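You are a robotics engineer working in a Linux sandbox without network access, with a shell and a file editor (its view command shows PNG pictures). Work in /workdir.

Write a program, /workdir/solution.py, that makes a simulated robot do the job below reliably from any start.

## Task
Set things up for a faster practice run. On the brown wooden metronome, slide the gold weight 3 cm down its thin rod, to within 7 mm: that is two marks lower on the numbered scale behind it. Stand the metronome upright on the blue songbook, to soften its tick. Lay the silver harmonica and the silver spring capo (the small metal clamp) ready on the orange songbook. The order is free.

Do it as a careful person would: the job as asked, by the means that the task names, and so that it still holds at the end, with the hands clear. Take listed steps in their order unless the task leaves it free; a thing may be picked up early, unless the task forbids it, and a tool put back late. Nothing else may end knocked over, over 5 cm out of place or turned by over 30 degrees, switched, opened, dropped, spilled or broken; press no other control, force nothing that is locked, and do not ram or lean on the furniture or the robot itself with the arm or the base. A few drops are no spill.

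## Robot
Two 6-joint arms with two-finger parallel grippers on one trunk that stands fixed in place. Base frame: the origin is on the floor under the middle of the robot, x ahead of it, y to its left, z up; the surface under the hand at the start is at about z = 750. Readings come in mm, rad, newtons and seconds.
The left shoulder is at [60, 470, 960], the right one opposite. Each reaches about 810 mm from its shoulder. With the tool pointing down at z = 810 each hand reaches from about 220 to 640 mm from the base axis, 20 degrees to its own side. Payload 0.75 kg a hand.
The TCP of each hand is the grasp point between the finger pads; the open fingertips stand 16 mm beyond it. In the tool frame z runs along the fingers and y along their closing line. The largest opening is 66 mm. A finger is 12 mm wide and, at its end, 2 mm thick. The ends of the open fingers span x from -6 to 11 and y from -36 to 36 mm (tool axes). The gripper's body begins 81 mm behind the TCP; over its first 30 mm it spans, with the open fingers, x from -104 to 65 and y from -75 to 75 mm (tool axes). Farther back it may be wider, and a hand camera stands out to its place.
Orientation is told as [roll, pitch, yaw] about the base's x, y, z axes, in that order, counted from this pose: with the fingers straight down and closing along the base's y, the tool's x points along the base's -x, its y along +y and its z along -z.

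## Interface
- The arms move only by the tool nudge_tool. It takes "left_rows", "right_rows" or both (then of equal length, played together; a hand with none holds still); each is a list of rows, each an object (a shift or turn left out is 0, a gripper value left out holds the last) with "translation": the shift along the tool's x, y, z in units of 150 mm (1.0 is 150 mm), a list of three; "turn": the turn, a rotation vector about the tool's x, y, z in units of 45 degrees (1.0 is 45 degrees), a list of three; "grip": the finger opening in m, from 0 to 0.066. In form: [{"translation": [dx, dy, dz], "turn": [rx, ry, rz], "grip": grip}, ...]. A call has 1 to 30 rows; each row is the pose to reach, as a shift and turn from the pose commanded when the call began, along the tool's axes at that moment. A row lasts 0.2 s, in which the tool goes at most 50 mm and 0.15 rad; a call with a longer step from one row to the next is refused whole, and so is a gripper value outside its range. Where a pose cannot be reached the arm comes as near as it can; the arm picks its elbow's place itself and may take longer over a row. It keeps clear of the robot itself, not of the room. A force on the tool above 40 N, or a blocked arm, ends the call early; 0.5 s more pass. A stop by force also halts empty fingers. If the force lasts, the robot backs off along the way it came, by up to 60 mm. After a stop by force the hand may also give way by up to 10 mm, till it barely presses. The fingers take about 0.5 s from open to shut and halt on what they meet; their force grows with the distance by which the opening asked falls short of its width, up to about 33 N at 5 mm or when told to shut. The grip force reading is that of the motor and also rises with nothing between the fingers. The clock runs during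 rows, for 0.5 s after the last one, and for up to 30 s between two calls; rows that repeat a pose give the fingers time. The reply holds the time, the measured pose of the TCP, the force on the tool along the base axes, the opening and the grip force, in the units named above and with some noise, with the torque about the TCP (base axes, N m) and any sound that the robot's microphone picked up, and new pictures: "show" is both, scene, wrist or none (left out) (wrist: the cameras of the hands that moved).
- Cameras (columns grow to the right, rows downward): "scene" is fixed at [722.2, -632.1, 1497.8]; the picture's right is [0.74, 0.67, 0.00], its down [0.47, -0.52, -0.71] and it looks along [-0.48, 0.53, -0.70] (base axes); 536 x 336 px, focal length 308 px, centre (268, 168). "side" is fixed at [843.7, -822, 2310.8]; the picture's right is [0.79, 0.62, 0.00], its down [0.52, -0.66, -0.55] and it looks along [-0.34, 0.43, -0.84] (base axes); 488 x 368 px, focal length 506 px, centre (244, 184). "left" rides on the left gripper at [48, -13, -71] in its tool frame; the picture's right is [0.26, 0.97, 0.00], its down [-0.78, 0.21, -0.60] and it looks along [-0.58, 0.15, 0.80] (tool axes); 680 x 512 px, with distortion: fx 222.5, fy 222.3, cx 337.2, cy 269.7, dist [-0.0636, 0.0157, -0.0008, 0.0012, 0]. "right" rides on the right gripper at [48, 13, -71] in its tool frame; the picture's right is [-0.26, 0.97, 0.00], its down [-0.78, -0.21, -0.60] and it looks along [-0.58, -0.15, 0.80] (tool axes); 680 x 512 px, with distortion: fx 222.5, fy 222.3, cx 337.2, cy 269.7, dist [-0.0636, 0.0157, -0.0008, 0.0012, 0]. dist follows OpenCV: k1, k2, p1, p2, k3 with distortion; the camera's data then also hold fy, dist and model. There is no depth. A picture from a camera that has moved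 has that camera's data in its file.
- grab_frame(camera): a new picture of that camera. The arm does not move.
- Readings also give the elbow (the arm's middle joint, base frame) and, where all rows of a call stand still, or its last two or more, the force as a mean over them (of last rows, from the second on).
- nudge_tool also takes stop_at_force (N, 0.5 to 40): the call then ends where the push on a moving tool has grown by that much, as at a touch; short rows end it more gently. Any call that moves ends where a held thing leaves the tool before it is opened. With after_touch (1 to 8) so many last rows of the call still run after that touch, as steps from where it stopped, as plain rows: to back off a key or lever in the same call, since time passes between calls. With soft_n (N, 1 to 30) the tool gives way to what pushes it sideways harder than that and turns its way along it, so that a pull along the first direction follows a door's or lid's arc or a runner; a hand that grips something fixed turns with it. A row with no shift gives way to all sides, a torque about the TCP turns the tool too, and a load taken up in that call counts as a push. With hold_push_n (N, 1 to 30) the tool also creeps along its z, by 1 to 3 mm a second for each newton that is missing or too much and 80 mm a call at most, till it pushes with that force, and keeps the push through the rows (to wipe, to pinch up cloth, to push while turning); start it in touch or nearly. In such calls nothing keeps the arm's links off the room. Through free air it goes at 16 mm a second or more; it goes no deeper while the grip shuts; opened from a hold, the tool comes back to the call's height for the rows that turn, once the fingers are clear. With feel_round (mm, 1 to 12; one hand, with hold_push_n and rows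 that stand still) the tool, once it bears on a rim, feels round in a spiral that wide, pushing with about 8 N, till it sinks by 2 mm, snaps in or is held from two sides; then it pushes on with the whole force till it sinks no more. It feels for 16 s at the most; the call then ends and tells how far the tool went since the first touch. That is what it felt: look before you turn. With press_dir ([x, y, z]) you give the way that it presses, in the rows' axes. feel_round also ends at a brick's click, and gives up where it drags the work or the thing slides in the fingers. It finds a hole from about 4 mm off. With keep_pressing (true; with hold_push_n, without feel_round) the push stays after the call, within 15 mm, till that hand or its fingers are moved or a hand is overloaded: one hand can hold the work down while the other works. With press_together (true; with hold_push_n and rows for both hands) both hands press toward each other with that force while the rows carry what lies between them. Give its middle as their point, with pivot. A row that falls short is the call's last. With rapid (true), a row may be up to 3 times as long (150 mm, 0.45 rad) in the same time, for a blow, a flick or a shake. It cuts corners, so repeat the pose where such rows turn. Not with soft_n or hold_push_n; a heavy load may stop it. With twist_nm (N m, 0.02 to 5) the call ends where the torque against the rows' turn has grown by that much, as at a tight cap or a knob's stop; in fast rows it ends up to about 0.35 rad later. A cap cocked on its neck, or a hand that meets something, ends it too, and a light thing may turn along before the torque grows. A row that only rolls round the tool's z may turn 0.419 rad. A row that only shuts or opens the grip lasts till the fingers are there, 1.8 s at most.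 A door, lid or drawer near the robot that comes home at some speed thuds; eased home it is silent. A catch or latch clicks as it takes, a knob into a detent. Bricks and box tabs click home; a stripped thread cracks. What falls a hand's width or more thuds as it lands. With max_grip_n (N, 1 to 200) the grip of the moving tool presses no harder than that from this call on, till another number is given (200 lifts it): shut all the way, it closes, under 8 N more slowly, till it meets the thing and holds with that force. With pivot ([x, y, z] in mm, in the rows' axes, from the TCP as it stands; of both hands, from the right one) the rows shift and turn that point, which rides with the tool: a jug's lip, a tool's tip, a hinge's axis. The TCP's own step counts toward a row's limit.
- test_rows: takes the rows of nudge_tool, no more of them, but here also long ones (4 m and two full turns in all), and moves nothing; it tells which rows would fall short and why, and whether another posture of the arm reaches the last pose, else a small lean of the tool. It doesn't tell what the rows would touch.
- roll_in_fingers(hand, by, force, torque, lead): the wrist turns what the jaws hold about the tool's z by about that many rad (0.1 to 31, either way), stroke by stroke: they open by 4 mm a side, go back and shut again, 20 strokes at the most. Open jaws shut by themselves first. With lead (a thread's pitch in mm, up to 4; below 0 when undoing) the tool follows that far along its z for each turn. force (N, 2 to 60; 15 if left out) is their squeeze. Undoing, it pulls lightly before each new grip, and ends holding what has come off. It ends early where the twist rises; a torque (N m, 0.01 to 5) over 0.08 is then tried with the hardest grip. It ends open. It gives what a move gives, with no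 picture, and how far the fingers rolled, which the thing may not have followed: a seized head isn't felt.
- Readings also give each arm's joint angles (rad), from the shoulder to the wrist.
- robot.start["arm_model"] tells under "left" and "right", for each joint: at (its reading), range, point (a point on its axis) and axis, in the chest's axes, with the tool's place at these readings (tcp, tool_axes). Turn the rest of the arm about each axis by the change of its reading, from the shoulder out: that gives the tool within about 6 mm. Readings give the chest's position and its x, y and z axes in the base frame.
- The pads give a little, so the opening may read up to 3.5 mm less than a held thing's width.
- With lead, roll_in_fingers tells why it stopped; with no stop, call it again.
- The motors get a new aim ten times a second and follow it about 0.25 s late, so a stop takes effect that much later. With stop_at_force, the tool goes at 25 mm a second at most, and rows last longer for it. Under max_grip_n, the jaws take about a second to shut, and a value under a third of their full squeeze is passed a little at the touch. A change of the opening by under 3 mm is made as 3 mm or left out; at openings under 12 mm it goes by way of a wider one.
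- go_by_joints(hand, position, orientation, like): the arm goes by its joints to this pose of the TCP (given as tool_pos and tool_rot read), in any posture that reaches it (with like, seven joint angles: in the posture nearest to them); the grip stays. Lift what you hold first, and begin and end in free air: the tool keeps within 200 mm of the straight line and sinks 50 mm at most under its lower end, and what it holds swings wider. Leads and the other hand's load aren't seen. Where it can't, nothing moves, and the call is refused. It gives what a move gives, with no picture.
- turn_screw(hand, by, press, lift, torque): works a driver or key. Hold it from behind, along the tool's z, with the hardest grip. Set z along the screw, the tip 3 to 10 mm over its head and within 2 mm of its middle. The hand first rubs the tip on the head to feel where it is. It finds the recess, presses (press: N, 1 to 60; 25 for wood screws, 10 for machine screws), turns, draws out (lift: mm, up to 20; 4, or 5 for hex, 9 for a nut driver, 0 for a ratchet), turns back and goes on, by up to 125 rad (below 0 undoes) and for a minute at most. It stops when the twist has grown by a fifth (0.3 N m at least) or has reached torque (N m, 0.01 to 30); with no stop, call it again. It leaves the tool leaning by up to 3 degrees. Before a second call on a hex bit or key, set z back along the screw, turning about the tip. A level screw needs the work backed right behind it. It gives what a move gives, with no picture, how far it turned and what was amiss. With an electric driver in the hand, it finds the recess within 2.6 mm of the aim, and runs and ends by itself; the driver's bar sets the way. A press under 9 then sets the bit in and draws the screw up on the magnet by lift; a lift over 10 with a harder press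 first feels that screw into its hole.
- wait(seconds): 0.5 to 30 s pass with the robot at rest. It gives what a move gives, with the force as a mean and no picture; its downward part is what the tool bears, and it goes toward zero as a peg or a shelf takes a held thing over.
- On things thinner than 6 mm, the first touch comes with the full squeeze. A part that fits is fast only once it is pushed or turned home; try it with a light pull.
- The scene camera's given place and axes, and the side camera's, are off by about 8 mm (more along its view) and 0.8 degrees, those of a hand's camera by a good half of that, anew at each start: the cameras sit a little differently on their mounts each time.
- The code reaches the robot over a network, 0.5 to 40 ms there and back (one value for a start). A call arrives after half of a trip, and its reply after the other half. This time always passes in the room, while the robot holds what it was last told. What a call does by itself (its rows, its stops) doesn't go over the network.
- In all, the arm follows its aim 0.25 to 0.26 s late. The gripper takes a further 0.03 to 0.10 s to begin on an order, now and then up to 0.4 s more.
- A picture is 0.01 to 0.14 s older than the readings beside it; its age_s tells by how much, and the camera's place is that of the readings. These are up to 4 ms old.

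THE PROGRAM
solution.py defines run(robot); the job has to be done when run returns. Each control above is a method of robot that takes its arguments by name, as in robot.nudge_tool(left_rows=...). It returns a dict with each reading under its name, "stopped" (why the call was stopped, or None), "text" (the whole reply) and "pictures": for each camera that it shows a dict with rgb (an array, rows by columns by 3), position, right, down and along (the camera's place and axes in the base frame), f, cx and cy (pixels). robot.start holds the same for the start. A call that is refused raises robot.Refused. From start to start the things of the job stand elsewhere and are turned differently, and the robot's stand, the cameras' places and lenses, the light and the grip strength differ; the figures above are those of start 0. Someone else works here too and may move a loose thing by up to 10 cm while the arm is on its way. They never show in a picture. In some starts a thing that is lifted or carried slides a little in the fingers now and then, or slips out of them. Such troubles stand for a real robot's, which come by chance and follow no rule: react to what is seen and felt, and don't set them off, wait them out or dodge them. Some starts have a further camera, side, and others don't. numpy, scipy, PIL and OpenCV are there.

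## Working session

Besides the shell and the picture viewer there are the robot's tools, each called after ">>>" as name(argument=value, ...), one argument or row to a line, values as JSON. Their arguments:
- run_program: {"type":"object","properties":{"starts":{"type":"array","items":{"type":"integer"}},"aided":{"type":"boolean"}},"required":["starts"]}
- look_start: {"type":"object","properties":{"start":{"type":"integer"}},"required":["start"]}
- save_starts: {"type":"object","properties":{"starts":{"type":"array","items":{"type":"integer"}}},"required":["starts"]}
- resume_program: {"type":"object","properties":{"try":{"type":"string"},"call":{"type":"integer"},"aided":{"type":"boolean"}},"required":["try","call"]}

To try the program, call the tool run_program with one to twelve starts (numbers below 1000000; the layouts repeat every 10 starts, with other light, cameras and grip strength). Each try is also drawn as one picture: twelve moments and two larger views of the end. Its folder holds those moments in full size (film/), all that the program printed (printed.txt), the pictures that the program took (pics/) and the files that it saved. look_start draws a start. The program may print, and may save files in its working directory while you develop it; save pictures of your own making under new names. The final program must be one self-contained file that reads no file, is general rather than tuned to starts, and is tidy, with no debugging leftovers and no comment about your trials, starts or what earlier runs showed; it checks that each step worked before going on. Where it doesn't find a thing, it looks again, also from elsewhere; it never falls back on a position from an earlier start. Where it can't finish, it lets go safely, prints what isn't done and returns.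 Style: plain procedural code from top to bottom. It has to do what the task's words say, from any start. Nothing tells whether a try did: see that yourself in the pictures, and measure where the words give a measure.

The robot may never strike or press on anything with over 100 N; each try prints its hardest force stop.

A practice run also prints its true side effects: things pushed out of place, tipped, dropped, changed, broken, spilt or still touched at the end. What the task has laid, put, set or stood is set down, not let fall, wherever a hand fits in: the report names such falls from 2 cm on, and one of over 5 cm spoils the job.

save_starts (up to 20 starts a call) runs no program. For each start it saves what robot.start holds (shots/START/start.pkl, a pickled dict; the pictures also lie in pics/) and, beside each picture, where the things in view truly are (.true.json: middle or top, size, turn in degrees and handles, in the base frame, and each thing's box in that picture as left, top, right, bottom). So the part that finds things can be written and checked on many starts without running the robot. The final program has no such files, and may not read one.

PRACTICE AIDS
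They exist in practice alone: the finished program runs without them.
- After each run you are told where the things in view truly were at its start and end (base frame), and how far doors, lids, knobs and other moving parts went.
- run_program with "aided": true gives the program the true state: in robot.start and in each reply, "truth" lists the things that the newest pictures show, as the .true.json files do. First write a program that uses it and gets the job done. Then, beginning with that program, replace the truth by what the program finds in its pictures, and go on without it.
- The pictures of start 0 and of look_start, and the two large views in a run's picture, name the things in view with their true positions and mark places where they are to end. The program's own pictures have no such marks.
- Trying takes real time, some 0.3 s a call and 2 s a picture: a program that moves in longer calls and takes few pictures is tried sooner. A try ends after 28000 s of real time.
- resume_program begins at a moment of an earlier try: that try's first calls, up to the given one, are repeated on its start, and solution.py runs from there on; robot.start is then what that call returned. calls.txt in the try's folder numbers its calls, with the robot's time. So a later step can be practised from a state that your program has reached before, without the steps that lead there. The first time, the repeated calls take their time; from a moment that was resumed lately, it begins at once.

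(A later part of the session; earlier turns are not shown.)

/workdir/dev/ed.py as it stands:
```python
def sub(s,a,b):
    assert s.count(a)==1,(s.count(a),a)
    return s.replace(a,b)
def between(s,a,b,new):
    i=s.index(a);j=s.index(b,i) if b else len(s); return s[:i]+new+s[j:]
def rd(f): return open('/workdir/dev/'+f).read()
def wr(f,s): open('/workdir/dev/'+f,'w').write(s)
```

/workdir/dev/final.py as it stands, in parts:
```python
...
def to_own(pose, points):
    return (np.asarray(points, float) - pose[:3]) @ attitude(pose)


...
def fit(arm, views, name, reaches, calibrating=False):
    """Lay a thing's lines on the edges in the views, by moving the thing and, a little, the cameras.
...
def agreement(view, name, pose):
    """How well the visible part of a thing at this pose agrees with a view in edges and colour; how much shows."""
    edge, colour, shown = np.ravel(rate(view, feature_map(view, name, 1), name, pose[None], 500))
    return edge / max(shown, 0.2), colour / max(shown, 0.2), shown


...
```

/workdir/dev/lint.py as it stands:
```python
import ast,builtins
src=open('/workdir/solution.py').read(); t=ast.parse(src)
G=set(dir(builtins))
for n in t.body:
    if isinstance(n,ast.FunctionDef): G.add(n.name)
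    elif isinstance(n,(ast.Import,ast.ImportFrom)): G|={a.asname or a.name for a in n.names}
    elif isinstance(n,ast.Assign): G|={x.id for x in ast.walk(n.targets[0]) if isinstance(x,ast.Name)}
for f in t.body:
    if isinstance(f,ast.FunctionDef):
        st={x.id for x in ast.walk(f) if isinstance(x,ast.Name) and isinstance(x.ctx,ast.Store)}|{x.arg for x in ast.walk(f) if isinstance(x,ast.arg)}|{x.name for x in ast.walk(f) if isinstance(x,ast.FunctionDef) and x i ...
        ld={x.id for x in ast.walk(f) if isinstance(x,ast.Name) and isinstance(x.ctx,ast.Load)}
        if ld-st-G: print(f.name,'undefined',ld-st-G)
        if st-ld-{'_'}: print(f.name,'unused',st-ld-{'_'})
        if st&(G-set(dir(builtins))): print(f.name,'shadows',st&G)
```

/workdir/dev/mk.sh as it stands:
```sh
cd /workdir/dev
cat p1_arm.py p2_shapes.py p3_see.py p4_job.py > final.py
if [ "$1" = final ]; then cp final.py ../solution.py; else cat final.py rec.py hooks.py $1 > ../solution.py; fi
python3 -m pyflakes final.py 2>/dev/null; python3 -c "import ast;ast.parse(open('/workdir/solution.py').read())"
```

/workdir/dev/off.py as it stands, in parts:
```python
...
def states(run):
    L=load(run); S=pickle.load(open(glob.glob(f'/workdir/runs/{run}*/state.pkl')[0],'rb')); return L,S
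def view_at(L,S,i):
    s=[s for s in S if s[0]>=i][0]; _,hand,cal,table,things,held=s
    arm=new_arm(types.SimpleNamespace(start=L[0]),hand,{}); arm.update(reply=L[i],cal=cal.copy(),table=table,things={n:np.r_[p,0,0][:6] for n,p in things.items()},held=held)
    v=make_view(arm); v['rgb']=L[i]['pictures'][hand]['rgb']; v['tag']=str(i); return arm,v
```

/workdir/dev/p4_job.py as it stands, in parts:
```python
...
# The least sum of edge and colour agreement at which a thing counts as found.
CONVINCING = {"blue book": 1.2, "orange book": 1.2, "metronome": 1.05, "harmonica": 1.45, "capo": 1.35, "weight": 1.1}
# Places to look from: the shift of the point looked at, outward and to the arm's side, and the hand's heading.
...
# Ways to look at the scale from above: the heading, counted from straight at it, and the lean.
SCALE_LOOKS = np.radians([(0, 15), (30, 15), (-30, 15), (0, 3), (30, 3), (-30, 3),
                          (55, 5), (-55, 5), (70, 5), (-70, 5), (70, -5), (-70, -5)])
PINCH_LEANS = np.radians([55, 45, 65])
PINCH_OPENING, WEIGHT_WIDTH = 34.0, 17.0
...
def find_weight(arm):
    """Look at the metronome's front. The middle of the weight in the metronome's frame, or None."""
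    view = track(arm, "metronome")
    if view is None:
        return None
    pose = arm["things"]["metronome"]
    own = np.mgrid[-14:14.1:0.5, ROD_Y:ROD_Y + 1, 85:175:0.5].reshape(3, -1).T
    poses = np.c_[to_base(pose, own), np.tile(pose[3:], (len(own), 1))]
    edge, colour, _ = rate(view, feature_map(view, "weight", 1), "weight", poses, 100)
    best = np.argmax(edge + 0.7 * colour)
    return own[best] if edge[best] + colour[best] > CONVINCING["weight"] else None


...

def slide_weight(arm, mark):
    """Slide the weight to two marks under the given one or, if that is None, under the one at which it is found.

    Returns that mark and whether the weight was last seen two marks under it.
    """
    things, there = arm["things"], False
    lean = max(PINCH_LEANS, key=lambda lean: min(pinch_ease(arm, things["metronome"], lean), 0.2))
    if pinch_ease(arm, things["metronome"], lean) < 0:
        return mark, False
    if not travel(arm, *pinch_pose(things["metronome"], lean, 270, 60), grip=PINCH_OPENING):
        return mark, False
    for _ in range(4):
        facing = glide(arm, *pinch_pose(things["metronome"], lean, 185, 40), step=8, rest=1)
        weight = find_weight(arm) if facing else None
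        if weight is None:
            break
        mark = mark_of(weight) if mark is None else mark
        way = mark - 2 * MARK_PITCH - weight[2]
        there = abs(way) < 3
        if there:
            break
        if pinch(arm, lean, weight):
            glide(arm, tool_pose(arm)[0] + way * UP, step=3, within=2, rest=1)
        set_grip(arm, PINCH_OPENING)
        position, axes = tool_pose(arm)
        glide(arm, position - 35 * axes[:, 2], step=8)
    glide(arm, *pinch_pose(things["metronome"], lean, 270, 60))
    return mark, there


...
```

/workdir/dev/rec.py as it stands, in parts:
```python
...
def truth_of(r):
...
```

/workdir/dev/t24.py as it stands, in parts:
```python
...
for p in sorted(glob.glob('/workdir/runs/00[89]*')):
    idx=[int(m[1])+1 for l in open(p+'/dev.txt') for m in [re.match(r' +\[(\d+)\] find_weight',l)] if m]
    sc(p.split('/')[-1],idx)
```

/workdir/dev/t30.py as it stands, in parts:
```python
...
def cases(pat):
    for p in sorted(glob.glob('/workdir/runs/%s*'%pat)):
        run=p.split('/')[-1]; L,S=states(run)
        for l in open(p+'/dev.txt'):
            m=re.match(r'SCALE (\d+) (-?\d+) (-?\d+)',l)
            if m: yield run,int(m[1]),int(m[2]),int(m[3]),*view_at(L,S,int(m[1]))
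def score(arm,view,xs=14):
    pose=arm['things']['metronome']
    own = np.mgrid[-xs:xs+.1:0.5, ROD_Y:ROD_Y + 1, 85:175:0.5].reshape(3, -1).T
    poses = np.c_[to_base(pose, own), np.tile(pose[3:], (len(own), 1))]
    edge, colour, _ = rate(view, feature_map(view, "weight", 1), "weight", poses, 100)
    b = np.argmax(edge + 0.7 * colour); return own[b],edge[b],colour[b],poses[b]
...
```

View /workdir/view/a.png

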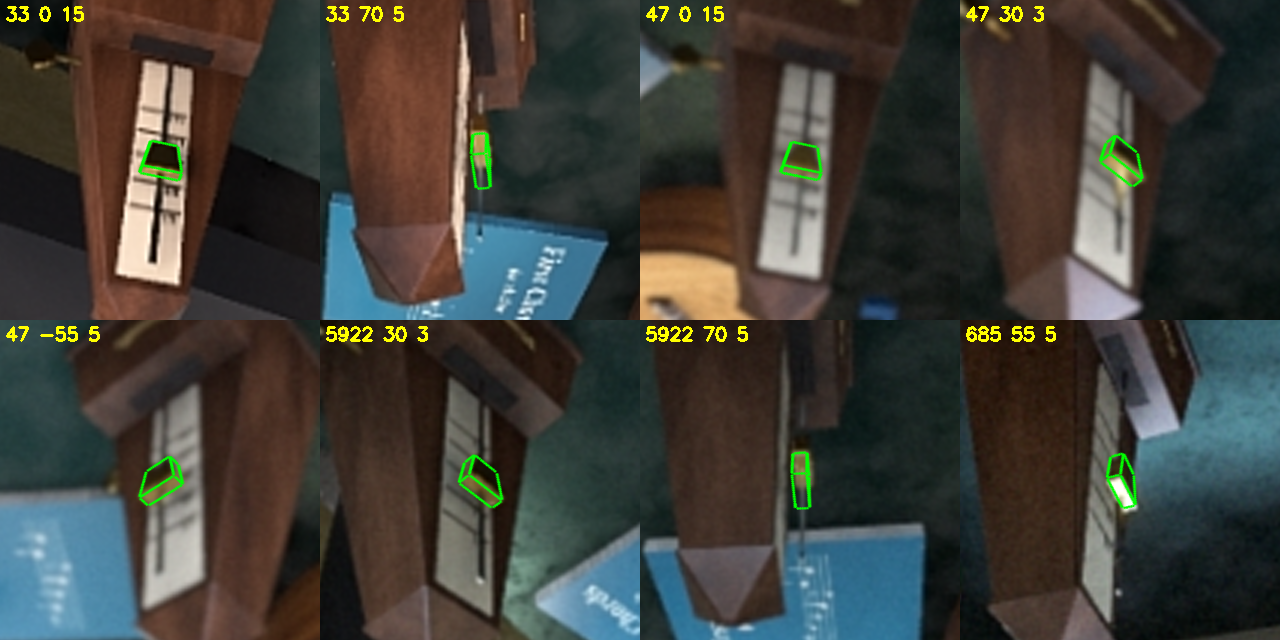

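```bash
cd /workdir/dev; cat > t31.py <<'E'
from t30 import *
T=[]
for run,i,a,l,arm,v in cases('015'):
    if a<70:
        o,e,c,p=score(arm,v,3); T.append((round(float(e+c),2),float(o[2]),run[9:],a,l))
print(sorted(T)[:6],sorted(t[1] for t in T)[:3],sorted(t[1] for t in T)[-3:])
F=[]
for pat in ('012_start22','012_start23','014_start5922','014_start6533','011_start3','015_start33','009_start2'):
    L,S=states(pat); n=0
    for i,d in enumerate(L):
        if 'metronome' in d['tag'] and 'left' in d['pictures'] and n<5:
            arm,v=view_at(L,S,i); p=arm['things'].get('metronome')
            if p is None: continue
            t=truth_of(d).get('metronome')
            if t is None: continue
            p[3]=t[3]+np.pi
            e=to_own(p,v['eye'])
            if e[1]>-60: continue
            fit(arm,[v],'metronome',(9,6,4,3,2)); n+=1
            o,e,c,_=score(arm,v,3); F.append((round(float(e+c),2),float(o[2]),round(float(agreement(v,'metronome',arm['things']['metronome'])[0]),2),pat[9:],i))
print(len(F),sorted(F)[-8:])
E
python3 t31.py
```

```text
[(0.69, 140.5, '33', -70, 5), (0.85, 141.5, '33', -70, -5), (0.86, 143.5, '47', 55, 5), (0.9, 143.0, '47', -30, 15), (0.9, 143.5, '47', 30, 15), (0.93, 144.0, '47', 30, 3)] [139.5, 140.5, 141.5] [144.5, 144.5, 146.5]
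5 [(0.1, 116.5, 0.5, '2', 194), (0.1, 133.0, 0.41, '5922', 141), (0.11, 109.5, 0.43, '2', 137), (0.12, 89.5, 0.42, '22', 126), (0.14, 85.0, 0.4, '5922', 118)]
```

```bash
cd /workdir/dev; cat > t32.py <<'E'
from t30 import *
L,S=states('009_start2')
for i in (205,207,209):
    arm,v=view_at(L,S,i); print([ (xs,score(arm,v,xs)[0][[0,2]].tolist(),round(float(sum(score(arm,v,xs)[1:3])),2)) for xs in (3,6,8)])
N=[]
for p in sorted(glob.glob('/workdir/runs/01[45]*')):
    run=p.split('/')[-1]; L,S=states(run); D=open(p+'/dev.txt').read(); D=D[D.rindex('slide_weight'):]
    for m in re.finditer(r'\[(\d+)\] find_weight',D):
        arm,v=view_at(L,S,int(m[1])+1); o,e,c,_=score(arm,v,14); N.append((round(float(e+c),2),float(o[0]),run[9:]))
print(sorted(N)[:5],sorted(abs(n[1]) for n in N)[-5:])
E
python3 t32.py
```

```text
[(3, [-3.0, 174.5], 0.34), (6, [-6.0, 174.5], 0.55), (8, [8.0, 174.5], 0.64)]
[(3, [1.0, 174.5], 0.39), (6, [6.0, 174.5], 0.51), (8, [8.0, 174.5], 0.7)]
[(3, [3.0, 163.0], 0.26), (6, [6.0, 162.0], 0.36), (8, [8.0, 174.5], 0.65)]
[(1.3, 0.0, '33'), (1.35, 0.0, '5922'), (1.35, 0.5, '47'), (1.36, 1.0, '47'), (1.38, 0.0, '33')] [1.5, 1.5, 1.5, 1.5, 2.5]
```

```bash
cd /workdir/dev; python3 - <<'E'
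from ed import *
s=rd('p4_job.py')
s=between(s,'SCALE_LOOKS =','PINCH_LEANS =','''SCALE_LOOKS = np.radians([(0, 15), (-30, 15), (30, 15), (0, 3), (-30, 3), (30, 3), (-55, 5), (55, 5), (-70, -5)])
''')
s=sub(s,'np.mgrid[-14:14.1:0.5,','np.mgrid[-6:6.1:0.5,')
s=sub(s,'"weight": 1.1}','"weight": 0.75}')
wr('p4_job.py',s)
E
sh mk.sh final; python3 lint.py; awk 'length>120' ../solution.py; sh mk.sh; sed -n '/^# -* the weight/,/^# -* carrying/p' p4_job.py
```

```text
# ---------------------------------------------------------------- the weight

# The scale: how high the weight's middle is over the metronome's foot at the lowest mark, and the marks' pitch.
LOWEST_MARK, MARK_PITCH = 97.5, 15.0
# Where the rod is, and where the fingertips go beside it, along the metronome's own y.
ROD_Y, PINCH_Y = -29.0, -27.5
# Ways to look at the scale from above: the heading, counted from straight at it, and the lean.
SCALE_LOOKS = np.radians([(0, 15), (-30, 15), (30, 15), (0, 3), (-30, 3), (30, 3), (-55, 5), (55, 5), (-70, -5)])
PINCH_LEANS = np.radians([55, 45, 65])
PINCH_OPENING, WEIGHT_WIDTH = 34.0, 17.0


def mark_of(weight):
    """The height of the mark nearest to the weight."""
    return weight[2] - wrap(weight[2] - LOWEST_MARK, MARK_PITCH)


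def pinch_pose(pose, lean, height, back=0.0, aside=0.0):
    """The pose of the TCP with the fingertips beside the metronome's rod at this height, or `back` from there."""
    axes = tool_axes(pose[3] + np.pi / 2, lean)
    return to_base(pose, [aside, PINCH_Y - back, height]) - axes @ FINGERTIP, axes


def pinch_ease(arm, pose, lean):
    """How far the joints stay from their limits on the way to the weight of a metronome at this pose."""
    return margin([joints_for(arm, *pinch_pose(pose, lean, height, back))
                   for height, back in ((270, 60), (185, 40), (145, 0), (105, 0))])


def find_weight(arm):
    """Look at the metronome's front. The middle of the weight in the metronome's frame, or None."""
    view = track(arm, "metronome")
    if view is None:
        return None
    pose = arm["things"]["metronome"]
    own = np.mgrid[-6:6.1:0.5, ROD_Y:ROD_Y + 1, 85:175:0.5].reshape(3, -1).T
    poses = np.c_[to_base(pose, own), np.tile(pose[3:], (len(own), 1))]
    edge, colour, _ = rate(view, feature_map(view, "weight", 1), "weight", poses, 100)
    best = np.argmax(edge + 0.7 * colour)
    return own[best] if edge[best] + colour[best] > CONVINCING["weight"] else None


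def scale_pose(arm, aside, lean):
    """The pose of the TCP, above the things, from which the camera sees the scale between the open fingers."""
    pose = arm["things"]["metronome"]
    axes = tool_axes(pose[3] + np.pi / 2 + aside, lean)
    sight = axes @ mount(arm["hand"], arm["cal"])[0]
    target = to_base(pose, [0, ROD_Y, 135])
    return target + sight * (TRAVEL_Z - target[2]) / sight[2], axes


def read_mark(arm):
    """The mark at which the weight stands, looked for from one side after another, or None."""
    seen = find(arm, "metronome")
    for aside, lean in SCALE_LOOKS:
        if seen and margin(joints_for(arm, *scale_pose(arm, aside, lean))) > 0.03:
            weight = find_weight(arm) if travel(arm, *scale_pose(arm, aside, lean), grip=66, rest=1) else None
            if weight is not None:
                return mark_of(weight)
            seen = find(arm, "metronome")
    return None


def pinch(arm, lean, weight):
    """Bring the fingers to both sides of the weight, looking at it on the way, and shut them gently on it."""
    seen = weight
    for above, back in ((27, 12), (17, 0), (-1, 0)):
        pose = pinch_pose(arm["things"]["metronome"], lean, weight[2] + above, back, seen[0])
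        seen = find_weight(arm) if glide(arm, *pose, step=8, within=1.2, rest=1) else None
        if seen is None or abs(seen[2] - weight[2]) > 4:
            return False
    return abs(set_grip(arm, 0, max_grip_n=12) - WEIGHT_WIDTH) < 4


def slide_weight(arm, mark):
    """Slide the weight to two marks under the given one or, if that is None, under the one at which it is found.

    Returns that mark and whether the weight was last seen two marks under it.
    """
    things, there = arm["things"], False
    lean = max(PINCH_LEANS, key=lambda lean: min(pinch_ease(arm, things["metronome"], lean), 0.2))
    if pinch_ease(arm, things["metronome"], lean) < 0:
        return mark, False
    if not travel(arm, *pinch_pose(things["metronome"], lean, 270, 60), grip=PINCH_OPENING):
        return mark, False
    for _ in range(4):
        facing = glide(arm, *pinch_pose(things["metronome"], lean, 185, 40), step=8, rest=1)
        weight = find_weight(arm) if facing else None
        if weight is None:
            break
        mark = mark_of(weight) if mark is None else mark
        way = mark - 2 * MARK_PITCH - weight[2]
        there = abs(way) < 3
        if there:
            break
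        if pinch(arm, lean, weight):
            glide(arm, tool_pose(arm)[0] + way * UP, step=3, within=2, rest=1)
        set_grip(arm, PINCH_OPENING)
        position, axes = tool_pose(arm)
        glide(arm, position - 35 * axes[:, 2], step=8)
    glide(arm, *pinch_pose(things["metronome"], lean, 270, 60))
    return mark, there


# ---------------------------------------------------------------- carrying
```

>>> run_program(
  starts=[5922,685,47,50,61,72,83,94],
  aided=true,
)

```text
start 5922: the program ran to its end; ended at 392 s after 187 calls; force stops 0; side effects: none; picture: runs/016_start5922/film.png
truly, at the start (base frame, mm): harmonica middle [543.0, -265.0, 760.0], turned -127.0 degrees; songbook middle [455.0, -120.0, 756.0], turned 87.0 degrees; metronome weight middle [486.0, 396.0, 893.0], slid to -0.0 (shut -45.0, open 15.0); metronome middle [457.0, 391.0, 861.0], turned 99.0 degrees; songbook middle [502.0, 129.0, 756.0], turned 101.0 degrees; ukulele capo middle [384.0, -279.0, 755.0], turned 101.0 degrees; metronome pendulum middle [486.0, 396.0, 779.0], turned to -0.0 degrees (shut -32.0, open 32.0); capo lever middle [372.0, -253.0, 755.0], turned to 0.0 degrees (shut 0.0, open -24.0); metronome winding key middle [438.0, 459.0, 800.0], turned to 0.0 degrees (shut 0.0, open 2880.0); instrument cleaner spray trigger middle [744.0, 560.0, 930.0], turned to -0.0 degrees (shut 0.0, open 20.0); spruce ukulele a string middle [723.0, -97.0, 816.0], slid to 0.0 (shut 0.0, open 3.0); instrument cleaner spray middle [750.0, 530.0, 862.0], turned -78.0 degrees; spruce ukulele e string middle [734.0, -97.0, 816.0], slid to 0.0 (shut 0.0, open 3.0); spruce ukulele c string middle [745.0, -97.0, 816.0], slid to 0.0 (shut 0.0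, open 3.0)
truly, at the end (base frame, mm): harmonica middle [495.0, -120.0, 772.0], turned -93.0 degrees; songbook middle [455.0, -120.0, 756.0], turned 87.0 degrees; metronome weight middle [497.0, 157.0, 876.0], slid to -28.3 (shut -45.0, open 15.0); metronome middle [503.0, 128.0, 873.0], turned -169.0 degrees; songbook middle [502.0, 129.0, 756.0], turned 101.0 degrees; ukulele capo middle [413.0, -133.0, 767.0], turned 84.0 degrees
truly, parts that move: metronome weight slides from -45 (shut) to 15 (open) mm: -0 at the start, -28.3 to 0.1 on the way, -28.3 at the end; metronome pendulum turns from -32 (shut) to 32 (open) degrees: -0 at the start, -0.2 to 0.6 on the way, -0.2 at the end; capo lever turns from 0 (shut) to -24 (open) degrees: 0 at the start, 0 to 0 on the way, 0 at the end; metronome winding key turns from 0 (shut) to 2880 (open) degrees: 0 at the start, 0 to 0 on the way, 0 at the end; instrument cleaner spray trigger turns from 0 (shut) to 20 (open) degrees: -0 at the start, -0 to -0 on the way, -0 at the end; spruce ukulele a string slides from 0 (shut) to 3 (open) mm: 0 at the start, 0 to 0 on the way, 0 at the end; spruce ukulele e string slides from 0 (shut) to 3 (open) mm: 0 at the start, 0 to 0 on the way, 0 at the end; spruce ukulele c string slides from 0 (shut) to 3 (open) mm: 0 at the start, 0 to 0 on the way, 0 at the end
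Done.

start 685: the program ran to its end; ended at 431 s after 213 calls; force stops 0; side effects: none; picture: runs/016_start685/film.png
truly, at the start (base frame, mm): harmonica middle [448.0, -348.0, 760.0], turned -160.0 degrees; songbook middle [390.0, -76.0, 756.0], turned -105.0 degrees; metronome weight middle [477.0, 408.0, 893.0], slid to -0.0 (shut -45.0, open 15.0); metronome middle [506.0, 409.0, 861.0], turned -88.0 degrees; songbook middle [406.0, 114.0, 756.0], turned 90.0 degrees; ukulele capo middle [417.0, -249.0, 755.0], turned 37.0 degrees; metronome winding key middle [517.0, 339.0, 800.0], turned to 0.0 degrees (shut 0.0, open 2880.0); metronome pendulum middle [477.0, 408.0, 779.0], turned to -0.0 degrees (shut -32.0, open 32.0); capo lever middle [435.0, -228.0, 755.0], turned to 0.0 degrees (shut 0.0, open -24.0); spruce ukulele a string middle [673.0, -47.0, 816.0], slid to 0.0 (shut 0.0, open 3.0); spruce ukulele e string middle [684.0, -47.0, 816.0], slid to 0.0 (shut 0.0, open 3.0); spruce ukulele c string middle [695.0, -47.0, 816.0], slid to 0.0 (shut 0.0, open 3.0); spruce ukulele g string middle [706.0, -47.0, 816.0], slid to 0.0 (shut 0.0, open 3.0); spruce ukulele middle [690.0, -39.0, 787.0], turned 180.0 degrees; spruce ukulele a string tuning peg middle [648.0, -277.0, 774.0], turned to 0.0 degrees (shut 0.0, open 360.0); instrument cleaner spray middle [700.0, 580.0, 862.0], turned -78.0 degrees
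truly, at the end (base frame, mm): harmonica middle [354.0, -60.0, 772.0], turned -105.0 degrees; songbook middle [390.0, -76.0, 756.0], turned -105.0 degrees; metronome weight middle [379.0, 111.0, 875.0], slid to -29.3 (shut -45.0, open 15.0); metronome middle [409.0, 111.0, 873.0], turned -89.0 degrees; songbook middle [406.0, 114.0, 756.0], turned 90.0 degrees; ukulele capo middle [423.0, -103.0, 767.0], turned 70.0 degrees; metronome pendulum middle [380.0, 111.0, 791.0], turned to 0.3 degrees (shut -32.0, open 32.0)
truly, parts that move: metronome weight slides from -45 (shut) to 15 (open) mm: -0 at the start, -29.3 to 0.2 on the way, -29.3 at the end; metronome winding key turns from 0 (shut) to 2880 (open) degrees: 0 at the start, 0 to 0 on the way, 0 at the end; metronome pendulum turns from -32 (shut) to 32 (open) degrees: -0 at the start, -1.7 to 0.4 on the way, 0.3 at the end; capo lever turns from 0 (shut) to -24 (open) degrees: 0 at the start, 0 to 0 on the way, 0 at the end; spruce ukulele a string slides from 0 (shut) to 3 (open) mm: 0 at the start, 0 to 0 on the way, 0 at the end; spruce ukulele e string slides from 0 (shut) to 3 (open) mm: 0 at the start, 0 to 0 on the way, 0 at the end; spruce ukulele c string slides from 0 (shut) to 3 (open) mm: 0 at the start, 0 to 0 on the way, 0 at the end; spruce ukulele g string slides from 0 (shut) to 3 (open) mm: 0 at the start, 0 to 0 on the way, 0 at the end
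Done.

start 47: the program ran to its end; ended at 356 s after 173 calls; force stops 0; side effects: none; picture: runs/016_start47/film.png
truly, at the start (base frame, mm): harmonica middle [364.0, -372.0, 760.0], turned 38.0 degrees; songbook middle [440.0, -120.0, 756.0], turned -90.0 degrees; metronome weight middle [426.0, 314.0, 893.0], slid to -0.0 (shut -45.0, open 15.0); metronome middle [451.0, 300.0, 861.0], turned -121.0 degrees; songbook middle [397.0, 87.0, 756.0], turned 115.0 degrees; ukulele capo middle [346.0, -270.0, 755.0], turned -80.0 degrees; metronome winding key middle [423.0, 235.0, 800.0], turned to 0.0 degrees (shut 0.0, open 2880.0); capo lever middle [357.0, -296.0, 755.0], turned to 0.0 degrees (shut 0.0, open -24.0); metronome pendulum middle [426.0, 314.0, 779.0], turned to -0.0 degrees (shut -32.0, open 32.0); spruce ukulele a string middle [673.0, -97.0, 816.0], slid to 0.0 (shut 0.0, open 3.0); spruce ukulele e string middle [684.0, -97.0, 816.0], slid to 0.0 (shut 0.0, open 3.0); spruce ukulele c string middle [695.0, -97.0, 816.0], slid to 0.0 (shut 0.0, open 3.0); spruce ukulele g string middle [706.0, -97.0, 816.0], slid to 0.0 (shut 0.0, open 3.0); spruce ukulele middle [690.0, -89.0, 787.0], turned 180.0 degrees
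truly, at the end (base frame, mm): harmonica middle [486.0, -120.0, 772.0], turned 90.0 degrees; songbook middle [445.0, -120.0, 756.0], turned -90.0 degrees; metronome weight middle [369.0, 73.0, 875.0], slid to -29.7 (shut -45.0, open 15.0); metronome middle [395.0, 86.0, 873.0], turned -65.0 degrees; songbook middle [397.0, 87.0, 756.0], turned 115.0 degrees; ukulele capo middle [405.0, -102.0, 767.0], turned -94.0 degrees; capo lever middle [409.0, -130.0, 767.0], turned to 0.0 degrees (shut 0.0, open -24.0)
truly, parts that move: metronome weight slides from -45 (shut) to 15 (open) mm: -0 at the start, -29.7 to -0 on the way, -29.7 at the end; metronome winding key turns from 0 (shut) to 2880 (open) degrees: 0 at the start, 0 to 0 on the way, 0 at the end; capo lever turns from 0 (shut) to -24 (open) degrees: 0 at the start, 0 to 0 on the way, 0 at the end; metronome pendulum turns from -32 (shut) to 32 (open) degrees: -0 at the start, -1.9 to 0.5 on the way, 0.5 at the end; spruce ukulele a string slides from 0 (shut) to 3 (open) mm: 0 at the start, 0 to 0 on the way, 0 at the end; spruce ukulele e string slides from 0 (shut) to 3 (open) mm: 0 at the start, 0 to 0 on the way, 0 at the end; spruce ukulele c string slides from 0 (shut) to 3 (open) mm: 0 at the start, 0 to 0 on the way, 0 at the end; spruce ukulele g string slides from 0 (shut) to 3 (open) mm: 0 at the start, 0 to 0 on the way, 0 at the end
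Done.

start 50: the program ran to its end; ended at 400 s after 187 calls; force stops 0; side effects: none; picture: runs/016_start50/film.png
truly, at the start (base frame, mm): harmonica middle [469.0, -384.0, 760.0], turned 39.0 degrees; songbook middle [440.0, -120.0, 756.0], turned -90.0 degrees; metronome weight middle [329.0, 340.0, 893.0], slid to -0.0 (shut -45.0, open 15.0); metronome middle [356.0, 350.0, 861.0], turned -69.0 degrees; songbook middle [453.0, 66.0, 756.0], turned -83.0 degrees; ukulele capo middle [344.0, -355.0, 755.0], turned -165.0 degrees; metronome winding key middle [388.0, 287.0, 800.0], turned to 0.0 degrees (shut 0.0, open 2880.0); metronome pendulum middle [329.0, 340.0, 779.0], turned to 0.0 degrees (shut -32.0, open 32.0); capo lever middle [320.0, -368.0, 755.0], turned to 0.0 degrees (shut 0.0, open -24.0); spruce ukulele a string middle [673.0, -97.0, 816.0], slid to 0.0 (shut 0.0, open 3.0); spruce ukulele e string middle [684.0, -97.0, 816.0], slid to 0.0 (shut 0.0, open 3.0); spruce ukulele c string middle [695.0, -97.0, 816.0], slid to 0.0 (shut 0.0, open 3.0); spruce ukulele g string middle [706.0, -97.0, 816.0], slid to 0.0 (shut 0.0, open 3.0); spruce ukulele middle [690.0, -89.0, 787.0], turned 180.0 degrees; spruce ukulele a string tuning peg middle [648.0, -327.0, 774.0], turned to 0.0 degrees (shut 0.0, open 360.0)
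truly, at the end (base frame, mm): harmonica middle [480.0, -118.0, 772.0], turned 90.0 degrees; songbook middle [437.0, -121.0, 756.0], turned -90.0 degrees; metronome weight middle [446.0, 94.0, 876.0], slid to -28.4 (shut -45.0, open 15.0); metronome middle [453.0, 66.0, 873.0], turned -165.0 degrees; songbook middle [453.0, 66.0, 756.0], turned -83.0 degrees; ukulele capo middle [400.0, -102.0, 767.0], turned -93.0 degrees; instrument cleaner spray trigger middle [694.0, 560.0, 930.0], turned to -0.0 degrees (shut 0.0, open 20.0); capo lever middle [405.0, -130.0, 767.0], turned to 0.0 degrees (shut 0.0, open -24.0)
truly, parts that move: metronome weight slides from -45 (shut) to 15 (open) mm: -0 at the start, -28.4 to 0.2 on the way, -28.4 at the end; metronome winding key turns from 0 (shut) to 2880 (open) degrees: 0 at the start, 0 to 0 on the way, 0 at the end; metronome pendulum turns from -32 (shut) to 32 (open) degrees: 0 at the start, -0.9 to 0.3 on the way, 0.2 at the end; capo lever turns from 0 (shut) to -24 (open) degrees: 0 at the start, 0 to 0 on the way, 0 at the end; spruce ukulele a string slides from 0 (shut) to 3 (open) mm: 0 at the start, 0 to 0 on the way, 0 at the end; spruce ukulele e string slides from 0 (shut) to 3 (open) mm: 0 at the start, 0 to 0 on the way, 0 at the end; spruce ukulele c string slides from 0 (shut) to 3 (open) mm: 0 at the start, 0 to 0 on the way, 0 at the end; spruce ukulele g string slides from 0 (shut) to 3 (open) mm: 0 at the start, 0 to 0 on the way, 0 at the end
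Done.

start 61: the program ran to its end; ended at 368 s after 172 calls; force stops 0; side effects: none; picture: runs/016_start61/film.png
truly, at the start (base frame, mm): harmonica middle [471.0, -329.0, 760.0], turned 64.0 degrees; songbook middle [403.0, -155.0, 756.0], turned 94.0 degrees; metronome weight middle [357.0, 247.0, 893.0], slid to -0.0 (shut -45.0, open 15.0); metronome middle [386.0, 252.0, 861.0], turned -81.0 degrees; songbook middle [450.0, 80.0, 756.0], turned -90.0 degrees; ukulele capo middle [353.0, -376.0, 755.0], turned -65.0 degrees; metronome winding key middle [405.0, 184.0, 800.0], turned to 0.0 degrees (shut 0.0, open 2880.0); metronome pendulum middle [357.0, 247.0, 779.0], turned to -0.0 degrees (shut -32.0, open 32.0); capo lever middle [370.0, -398.0, 755.0], turned to 0.0 degrees (shut 0.0, open -24.0); spruce ukulele a string middle [673.0, -97.0, 816.0], slid to 0.0 (shut 0.0, open 3.0); spruce ukulele e string middle [684.0, -97.0, 816.0], slid to 0.0 (shut 0.0, open 3.0); spruce ukulele c string middle [695.0, -97.0, 816.0], slid to 0.0 (shut 0.0, open 3.0); spruce ukulele g string middle [706.0, -97.0, 816.0], slid to 0.0 (shut 0.0, open 3.0)
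truly, at the end (base frame, mm): harmonica middle [443.0, -152.0, 772.0], turned 94.0 degrees; songbook middle [403.0, -155.0, 756.0], turned 94.0 degrees; metronome weight middle [422.0, 80.0, 874.0], slid to -30.4 (shut -45.0, open 15.0); metronome middle [451.0, 80.0, 873.0], turned -90.0 degrees; songbook middle [450.0, 80.0, 756.0], turned -90.0 degrees; ukulele capo middle [364.0, -143.0, 767.0], turned -88.0 degrees; capo lever middle [372.0, -170.0, 767.0], turned to 0.0 degrees (shut 0.0, open -24.0)
truly, parts that move: metronome weight slides from -45 (shut) to 15 (open) mm: -0 at the start, -32.2 to -0 on the way, -30.4 at the end; metronome winding key turns from 0 (shut) to 2880 (open) degrees: 0 at the start, 0 to 0 on the way, 0 at the end; metronome pendulum turns from -32 (shut) to 32 (open) degrees: -0 at the start, -0.8 to 1.2 on the way, -0.2 at the end; capo lever turns from 0 (shut) to -24 (open) degrees: 0 at the start, 0 to 0 on the way, 0 at the end; spruce ukulele a string slides from 0 (shut) to 3 (open) mm: 0 at the start, 0 to 0 on the way, 0 at the end; spruce ukulele e string slides from 0 (shut) to 3 (open) mm: 0 at the start, 0 to 0 on the way, 0 at the end; spruce ukulele c string slides from 0 (shut) to 3 (open) mm: 0 at the start, 0 to 0 on the way, 0 at the end; spruce ukulele g string slides from 0 (shut) to 3 (open) mm: 0 at the start, 0 to 0 on the way, 0 at the end
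Done.

start 72: the program ran to its end; ended at 387 s after 181 calls; force stops 0; side effects: none; picture: runs/016_start72/film.png
truly, at the start (base frame, mm): harmonica middle [543.0, -265.0, 760.0], turned -127.0 degrees; songbook middle [455.0, -120.0, 756.0], turned 87.0 degrees; metronome weight middle [486.0, 396.0, 893.0], slid to -0.0 (shut -45.0, open 15.0); metronome middle [457.0, 391.0, 861.0], turned 99.0 degrees; songbook middle [502.0, 129.0, 756.0], turned 101.0 degrees; ukulele capo middle [384.0, -279.0, 755.0], turned 101.0 degrees; capo lever middle [372.0, -253.0, 755.0], turned to 0.0 degrees (shut 0.0, open -24.0); metronome winding key middle [438.0, 459.0, 800.0], turned to 0.0 degrees (shut 0.0, open 2880.0); metronome pendulum middle [486.0, 396.0, 779.0], turned to -0.0 degrees (shut -32.0, open 32.0); spruce ukulele a string middle [723.0, -97.0, 816.0], slid to 0.0 (shut 0.0, open 3.0); spruce ukulele e string middle [734.0, -97.0, 816.0], slid to 0.0 (shut 0.0, open 3.0); spruce ukulele c string middle [745.0, -97.0, 816.0], slid to 0.0 (shut 0.0, open 3.0)
truly, at the end (base frame, mm): harmonica middle [498.0, -118.0, 772.0], turned -92.0 degrees; songbook middle [454.0, -120.0, 756.0], turned 87.0 degrees; metronome weight middle [498.0, 160.0, 874.0], slid to -30.4 (shut -45.0, open 15.0); metronome middle [502.0, 131.0, 873.0], turned -169.0 degrees; songbook middle [502.0, 129.0, 756.0], turned 101.0 degrees; ukulele capo middle [415.0, -128.0, 767.0], turned 88.0 degrees
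truly, parts that move: metronome weight slides from -45 (shut) to 15 (open) mm: -0 at the start, -30.4 to -0 on the way, -30.4 at the end; capo lever turns from 0 (shut) to -24 (open) degrees: 0 at the start, 0 to 0 on the way, 0 at the end; metronome winding key turns from 0 (shut) to 2880 (open) degrees: 0 at the start, 0 to 0 on the way, 0 at the end; metronome pendulum turns from -32 (shut) to 32 (open) degrees: -0 at the start, -0.8 to 1 on the way, -0.8 at the end; spruce ukulele a string slides from 0 (shut) to 3 (open) mm: 0 at the start, 0 to 0 on the way, 0 at the end; spruce ukulele e string slides from 0 (shut) to 3 (open) mm: 0 at the start, 0 to 0 on the way, 0 at the end; spruce ukulele c string slides from 0 (shut) to 3 (open) mm: 0 at the start, 0 to 0 on the way, 0 at the end; spruce ukulele g string slides from 0 (shut) to 3 (open) mm: 0 at the start, 0 to 0 on the way, 0 at the end
Done.

start 83: the program ran to its end; ended at 430 s after 199 calls; force stops 0; side effects: none; picture: runs/016_start83/film.png
truly, at the start (base frame, mm): harmonica middle [395.0, -390.0, 760.0], turned 94.0 degrees; songbook middle [356.0, -142.0, 756.0], turned -99.0 degrees; metronome weight middle [358.0, 307.0, 893.0], slid to -0.0 (shut -45.0, open 15.0); metronome middle [330.0, 299.0, 861.0], turned 106.0 degrees; songbook middle [384.0, 42.0, 756.0], turned -91.0 degrees; ukulele capo middle [304.0, -424.0, 755.0], turned 54.0 degrees; metronome pendulum middle [358.0, 307.0, 779.0], turned to -0.0 degrees (shut -32.0, open 32.0); metronome winding key middle [303.0, 364.0, 800.0], turned to 0.0 degrees (shut 0.0, open 2880.0); capo lever middle [314.0, -398.0, 755.0], turned to 0.0 degrees (shut 0.0, open -24.0); spruce ukulele a string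 middle [623.0, -147.0, 816.0], slid to 0.0 (shut 0.0, open 3.0); spruce ukulele e string middle [634.0, -147.0, 816.0], slid to 0.0 (shut 0.0, open 3.0); spruce ukulele c string middle [645.0, -147.0, 816.0], slid to 0.0 (shut 0.0, open 3.0); spruce ukulele g string middle [656.0, -147.0, 816.0], slid to 0.0 (shut 0.0, open 3.0); spruce ukulele middle [640.0, -139.0, 787.0], turned 180.0 degrees; spruce ukulele a string tuning peg middle [598.0, -377.0, 774.0], turned to 0.0 degrees (shut 0.0, open 360.0)
truly, at the end (base frame, mm): harmonica middle [394.0, -147.0, 772.0], turned 81.0 degrees; songbook middle [354.0, -142.0, 756.0], turned -99.0 degrees; metronome weight middle [385.0, 74.0, 873.0], slid to -31.2 (shut -45.0, open 15.0); metronome middle [384.0, 44.0, 873.0], turned 179.0 degrees; songbook middle [384.0, 42.0, 756.0], turned -91.0 degrees; ukulele capo middle [309.0, -154.0, 767.0], turned 77.0 degrees; instrument cleaner spray middle [650.0, 480.0, 862.0], turned -78.0 degrees; spruce ukulele a string tuning peg middle [598.0, -377.0, 774.0], turned to 0.0 degrees (shut 0.0, open 360.0); spruce ukulele e string tuning peg middle [598.0, -411.0, 765.0], turned to 0.0 degrees (shut 0.0, open 360.0); capo lever middle [309.0, -126.0, 767.0], turned to 0.0 degrees (shut 0.0, open -24.0)
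truly, parts that move: metronome weight slides from -45 (shut) to 15 (open) mm: -0 at the start, -32 to -0 on the way, -31.2 at the end; metronome pendulum turns from -32 (shut) to 32 (open) degrees: -0 at the start, -0.9 to 0.5 on the way, 0.1 at the end; metronome winding key turns from 0 (shut) to 2880 (open) degrees: 0 at the start, 0 to 0 on the way, 0 at the end; capo lever turns from 0 (shut) to -24 (open) degrees: 0 at the start, 0 to 0 on the way, 0 at the end; spruce ukulele a string slides from 0 (shut) to 3 (open) mm: 0 at the start, 0 to 0 on the way, 0 at the end; spruce ukulele e string slides from 0 (shut) to 3 (open) mm: 0 at the start, 0 to 0 on the way, 0 at the end; spruce ukulele c string slides from 0 (shut) to 3 (open) mm: 0 at the start, 0 to 0 on the way, 0 at the end; spruce ukulele g string slides from 0 (shut) to 3 (open) mm: 0 at the start, 0 to 0 on the way, 0 at the end
Done.

start 94: the program ran to its end; ended at 449 s after 206 calls; force stops 0; side effects: none; picture: runs/016_start94/film.png
truly, at the start (base frame, mm): harmonica middle [450.0, -316.0, 760.0], turned 40.0 degrees; songbook middle [404.0, -139.0, 756.0], turned 91.0 degrees; metronome weight middle [334.0, 259.0, 893.0], slid to -0.0 (shut -45.0, open 15.0); metronome middle [363.0, 262.0, 861.0], turned -85.0 degrees; songbook middle [331.0, 77.0, 756.0], turned 87.0 degrees; ukulele capo middle [307.0, -337.0, 755.0], turned -150.0 degrees; metronome winding key middle [377.0, 193.0, 800.0], turned to 0.0 degrees (shut 0.0, open 2880.0); metronome pendulum middle [334.0, 259.0, 779.0], turned to -0.0 degrees (shut -32.0, open 32.0); spruce ukulele middle [640.0, -89.0, 787.0], turned 180.0 degrees; capo lever middle [286.0, -356.0, 755.0],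 turned to 0.0 degrees (shut 0.0, open -24.0); spruce ukulele a string middle [623.0, -97.0, 816.0], slid to 0.0 (shut 0.0, open 3.0); spruce ukulele e string middle [634.0, -97.0, 816.0], slid to 0.0 (shut 0.0, open 3.0); spruce ukulele c string middle [645.0, -97.0, 816.0], slid to 0.0 (shut 0.0, open 3.0); spruce ukulele g string middle [656.0, -97.0, 816.0], slid to 0.0 (shut 0.0, open 3.0)
truly, at the end (base frame, mm): harmonica middle [364.0, -140.0, 772.0], turned 92.0 degrees; songbook middle [404.0, -139.0, 756.0], turned 91.0 degrees; metronome weight middle [300.0, 78.0, 874.0], slid to -30.5 (shut -45.0, open 15.0); metronome middle [329.0, 76.0, 873.0], turned -92.0 degrees; songbook middle [331.0, 77.0, 756.0], turned 87.0 degrees; ukulele capo middle [449.0, -117.0, 767.0], turned -93.0 degrees; instrument cleaner spray trigger middle [644.0, 560.0, 930.0], turned to -0.0 degrees (shut 0.0, open 20.0); instrument cleaner spray middle [650.0, 530.0, 862.0], turned -78.0 degrees; spruce ukulele e string tuning peg middle [598.0, -361.0, 765.0], turned to 0.0 degrees (shut 0.0, open 360.0); spruce ukulele a string tuning peg middle [598.0, -327.0, 774.0], turned to 0.0 degrees (shut 0.0, open 360.0)
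truly, parts that move: metronome weight slides from -45 (shut) to 15 (open) mm: -0 at the start, -30.5 to -0 on the way, -30.5 at the end; metronome winding key turns from 0 (shut) to 2880 (open) degrees: 0 at the start, 0 to 0 on the way, 0 at the end; metronome pendulum turns from -32 (shut) to 32 (open) degrees: -0 at the start, -1 to 1.5 on the way, -1 at the end; capo lever turns from 0 (shut) to -24 (open) degrees: 0 at the start, 0 to 0 on the way, 0 at the end; spruce ukulele a string slides from 0 (shut) to 3 (open) mm: 0 at the start, 0 to 0 on the way, 0 at the end; spruce ukulele e string slides from 0 (shut) to 3 (open) mm: 0 at the start, 0 to 0 on the way, 0 at the end; spruce ukulele c string slides from 0 (shut) to 3 (open) mm: 0 at the start, 0 to 0 on the way, 0 at the end; spruce ukulele g string slides from 0 (shut) to 3 (open) mm: 0 at the start, 0 to 0 on the way, 0 at the end
Done.
```

```bash
cd /workdir/dev; sh mk.sh final; python3 an.py 016 | cut -c1-420; for d in /workdir/runs/016*; do grep -h "read_mark\|^ \[.*find_weight" $d/dev.txt | tr -s ' ' | sed 's/find_weight -> //; s/\[[0-9]*\]//' | tr '\n' '|'; echo; done
```

```text
016_start47 174 Done. | cap h29..34 end-2 tilt1 F10 ; har h31..33 end0 tilt1 F7 ; met h30..38 end0 tilt1 F11 | grips 25.3/32 27.0/33 48.0/33 17.9/9 Fz [8, 7, 2] minedge 0.68 |
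016_start50 188 Done. | cap h29..33 end-2 tilt1 F13 ; har h31..38 end0 tilt1 F9 ; met h29..36 end0 tilt1 F7 | grips 25.5/32 27.0/33 49.2/33 18.1/9 Fz [7, 6, 6] minedge 0.54 |
016_start61 173 Done. | cap h27..32 end-2 tilt5 F11 ; har h33..38 end0 tilt1 F8 ; met h34..40 end1 tilt1 F1 | grips 26.4/33 27.2/32 49.8/33 17.8/10 Fz [4, 9, 5] minedge 0.54 |
016_start72 182 Done. | cap h25..30 end-2 tilt1 F15 ; har h32..36 end0 tilt1 F7 ; met h30..38 end0 tilt1 F4 | grips 26.4/33 27.0/32 49.0/32 17.1/10 Fz [13, 10, 1] minedge 0.54 |
016_start83 200 Done. | cap h30..32 end-2 tilt1 F18 ; har h30..33 end0 tilt1 F10 ; met h27..36 end0 tilt1 F5 | grips 25.6/20 27.4/20 49.1/20 17.8/12 Fz [13, 11, 8] minedge 0.59 |
016_start94 207 Done. | har h32..40 end0 tilt1 F12 ; cap h21..31 end-2 tilt8 F12 ; met h29..39 end0 tilt1 F14 | grips 27.1/33 25.4/33 49.2/32 17.8/9 Fz [4, 3, 7] minedge 0.68 | 34:take capo 40:track capo(0.01,-0.02,0.98)
016_start685 214 Done. | cap h-2..37 end-3 tilt5 F10 ; har h33..37 end0 tilt1 F7 ; met h30..38 end0 tilt1 F0 | grips 25.2/21 27.2/20 25.8/21 49.0/21 17.8/12 Fz [4, 6, 10, 12] minedge 0.57 | STOP49 slip
016_start5922 188 Done. | cap h31..34 end-2 tilt1 F9 ; har h29..39 end0 tilt1 F6 ; met h28..37 end0 tilt1 F5 | grips 26.1/30 27.0/29 48.3/29 17.7/11 Fz [12, 0, 2] minedge 0.5 |
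 read_mark -> 142.50 |  [ 0.5 -29. 143. ] |  [ 0.5 -29. 143. ] |  [ 0.5 -29. 113. ] |
 read_mark -> 142.50 |  [ -0.5 -29. 143. ] |  [ 0. -29. 142.] |  [ 0.5 -29. 114. ] |
 read_mark -> 142.50 |  [ 0. -29. 143.5] |  [ 0. -29. 142.] |  [ 0. -29. 114.] |
 read_mark -> 142.50 |  [ 0. -29. 142.] |  [ 0. -29. 142.] |  [ -0.5 -29. 111.5] |
 read_mark -> 142.50 |  [ 0. -29. 143.] |  [ 0. -29. 142.5] |  [ 0. -29. 113.] |
 read_mark -> 142.50 |  [ -0.5 -29. 142. ] |  [ 0. -29. 142.] |  [ -1. -29. 111.5] |
 read_mark -> 142.50 |  [ 0. -29. 142.5] |  [ 0. -29. 142.] |  [ 0. -29. 110.5] |
 read_mark -> 142.50 |  [ -0.5 -29. 143. ] |  [ 0.5 -29. 142.5] |  [ -1.5 -29. 111.5] |
```

```bash
cd /workdir/dev; cp ../solution.py /tmp/sol_before.py; sh mk.sh final; cmp ../solution.py /tmp/sol_before.py && echo same; python3 lint.py; wc ../solution.py; ls ../runs | tail -12
```

```text
same
 1093  7017 51949 ../solution.py
015_start33
015_start47
015_start5922
015_start685
016_start47
016_start50
016_start5922
016_start61
016_start685
016_start72
016_start83
016_start94
```

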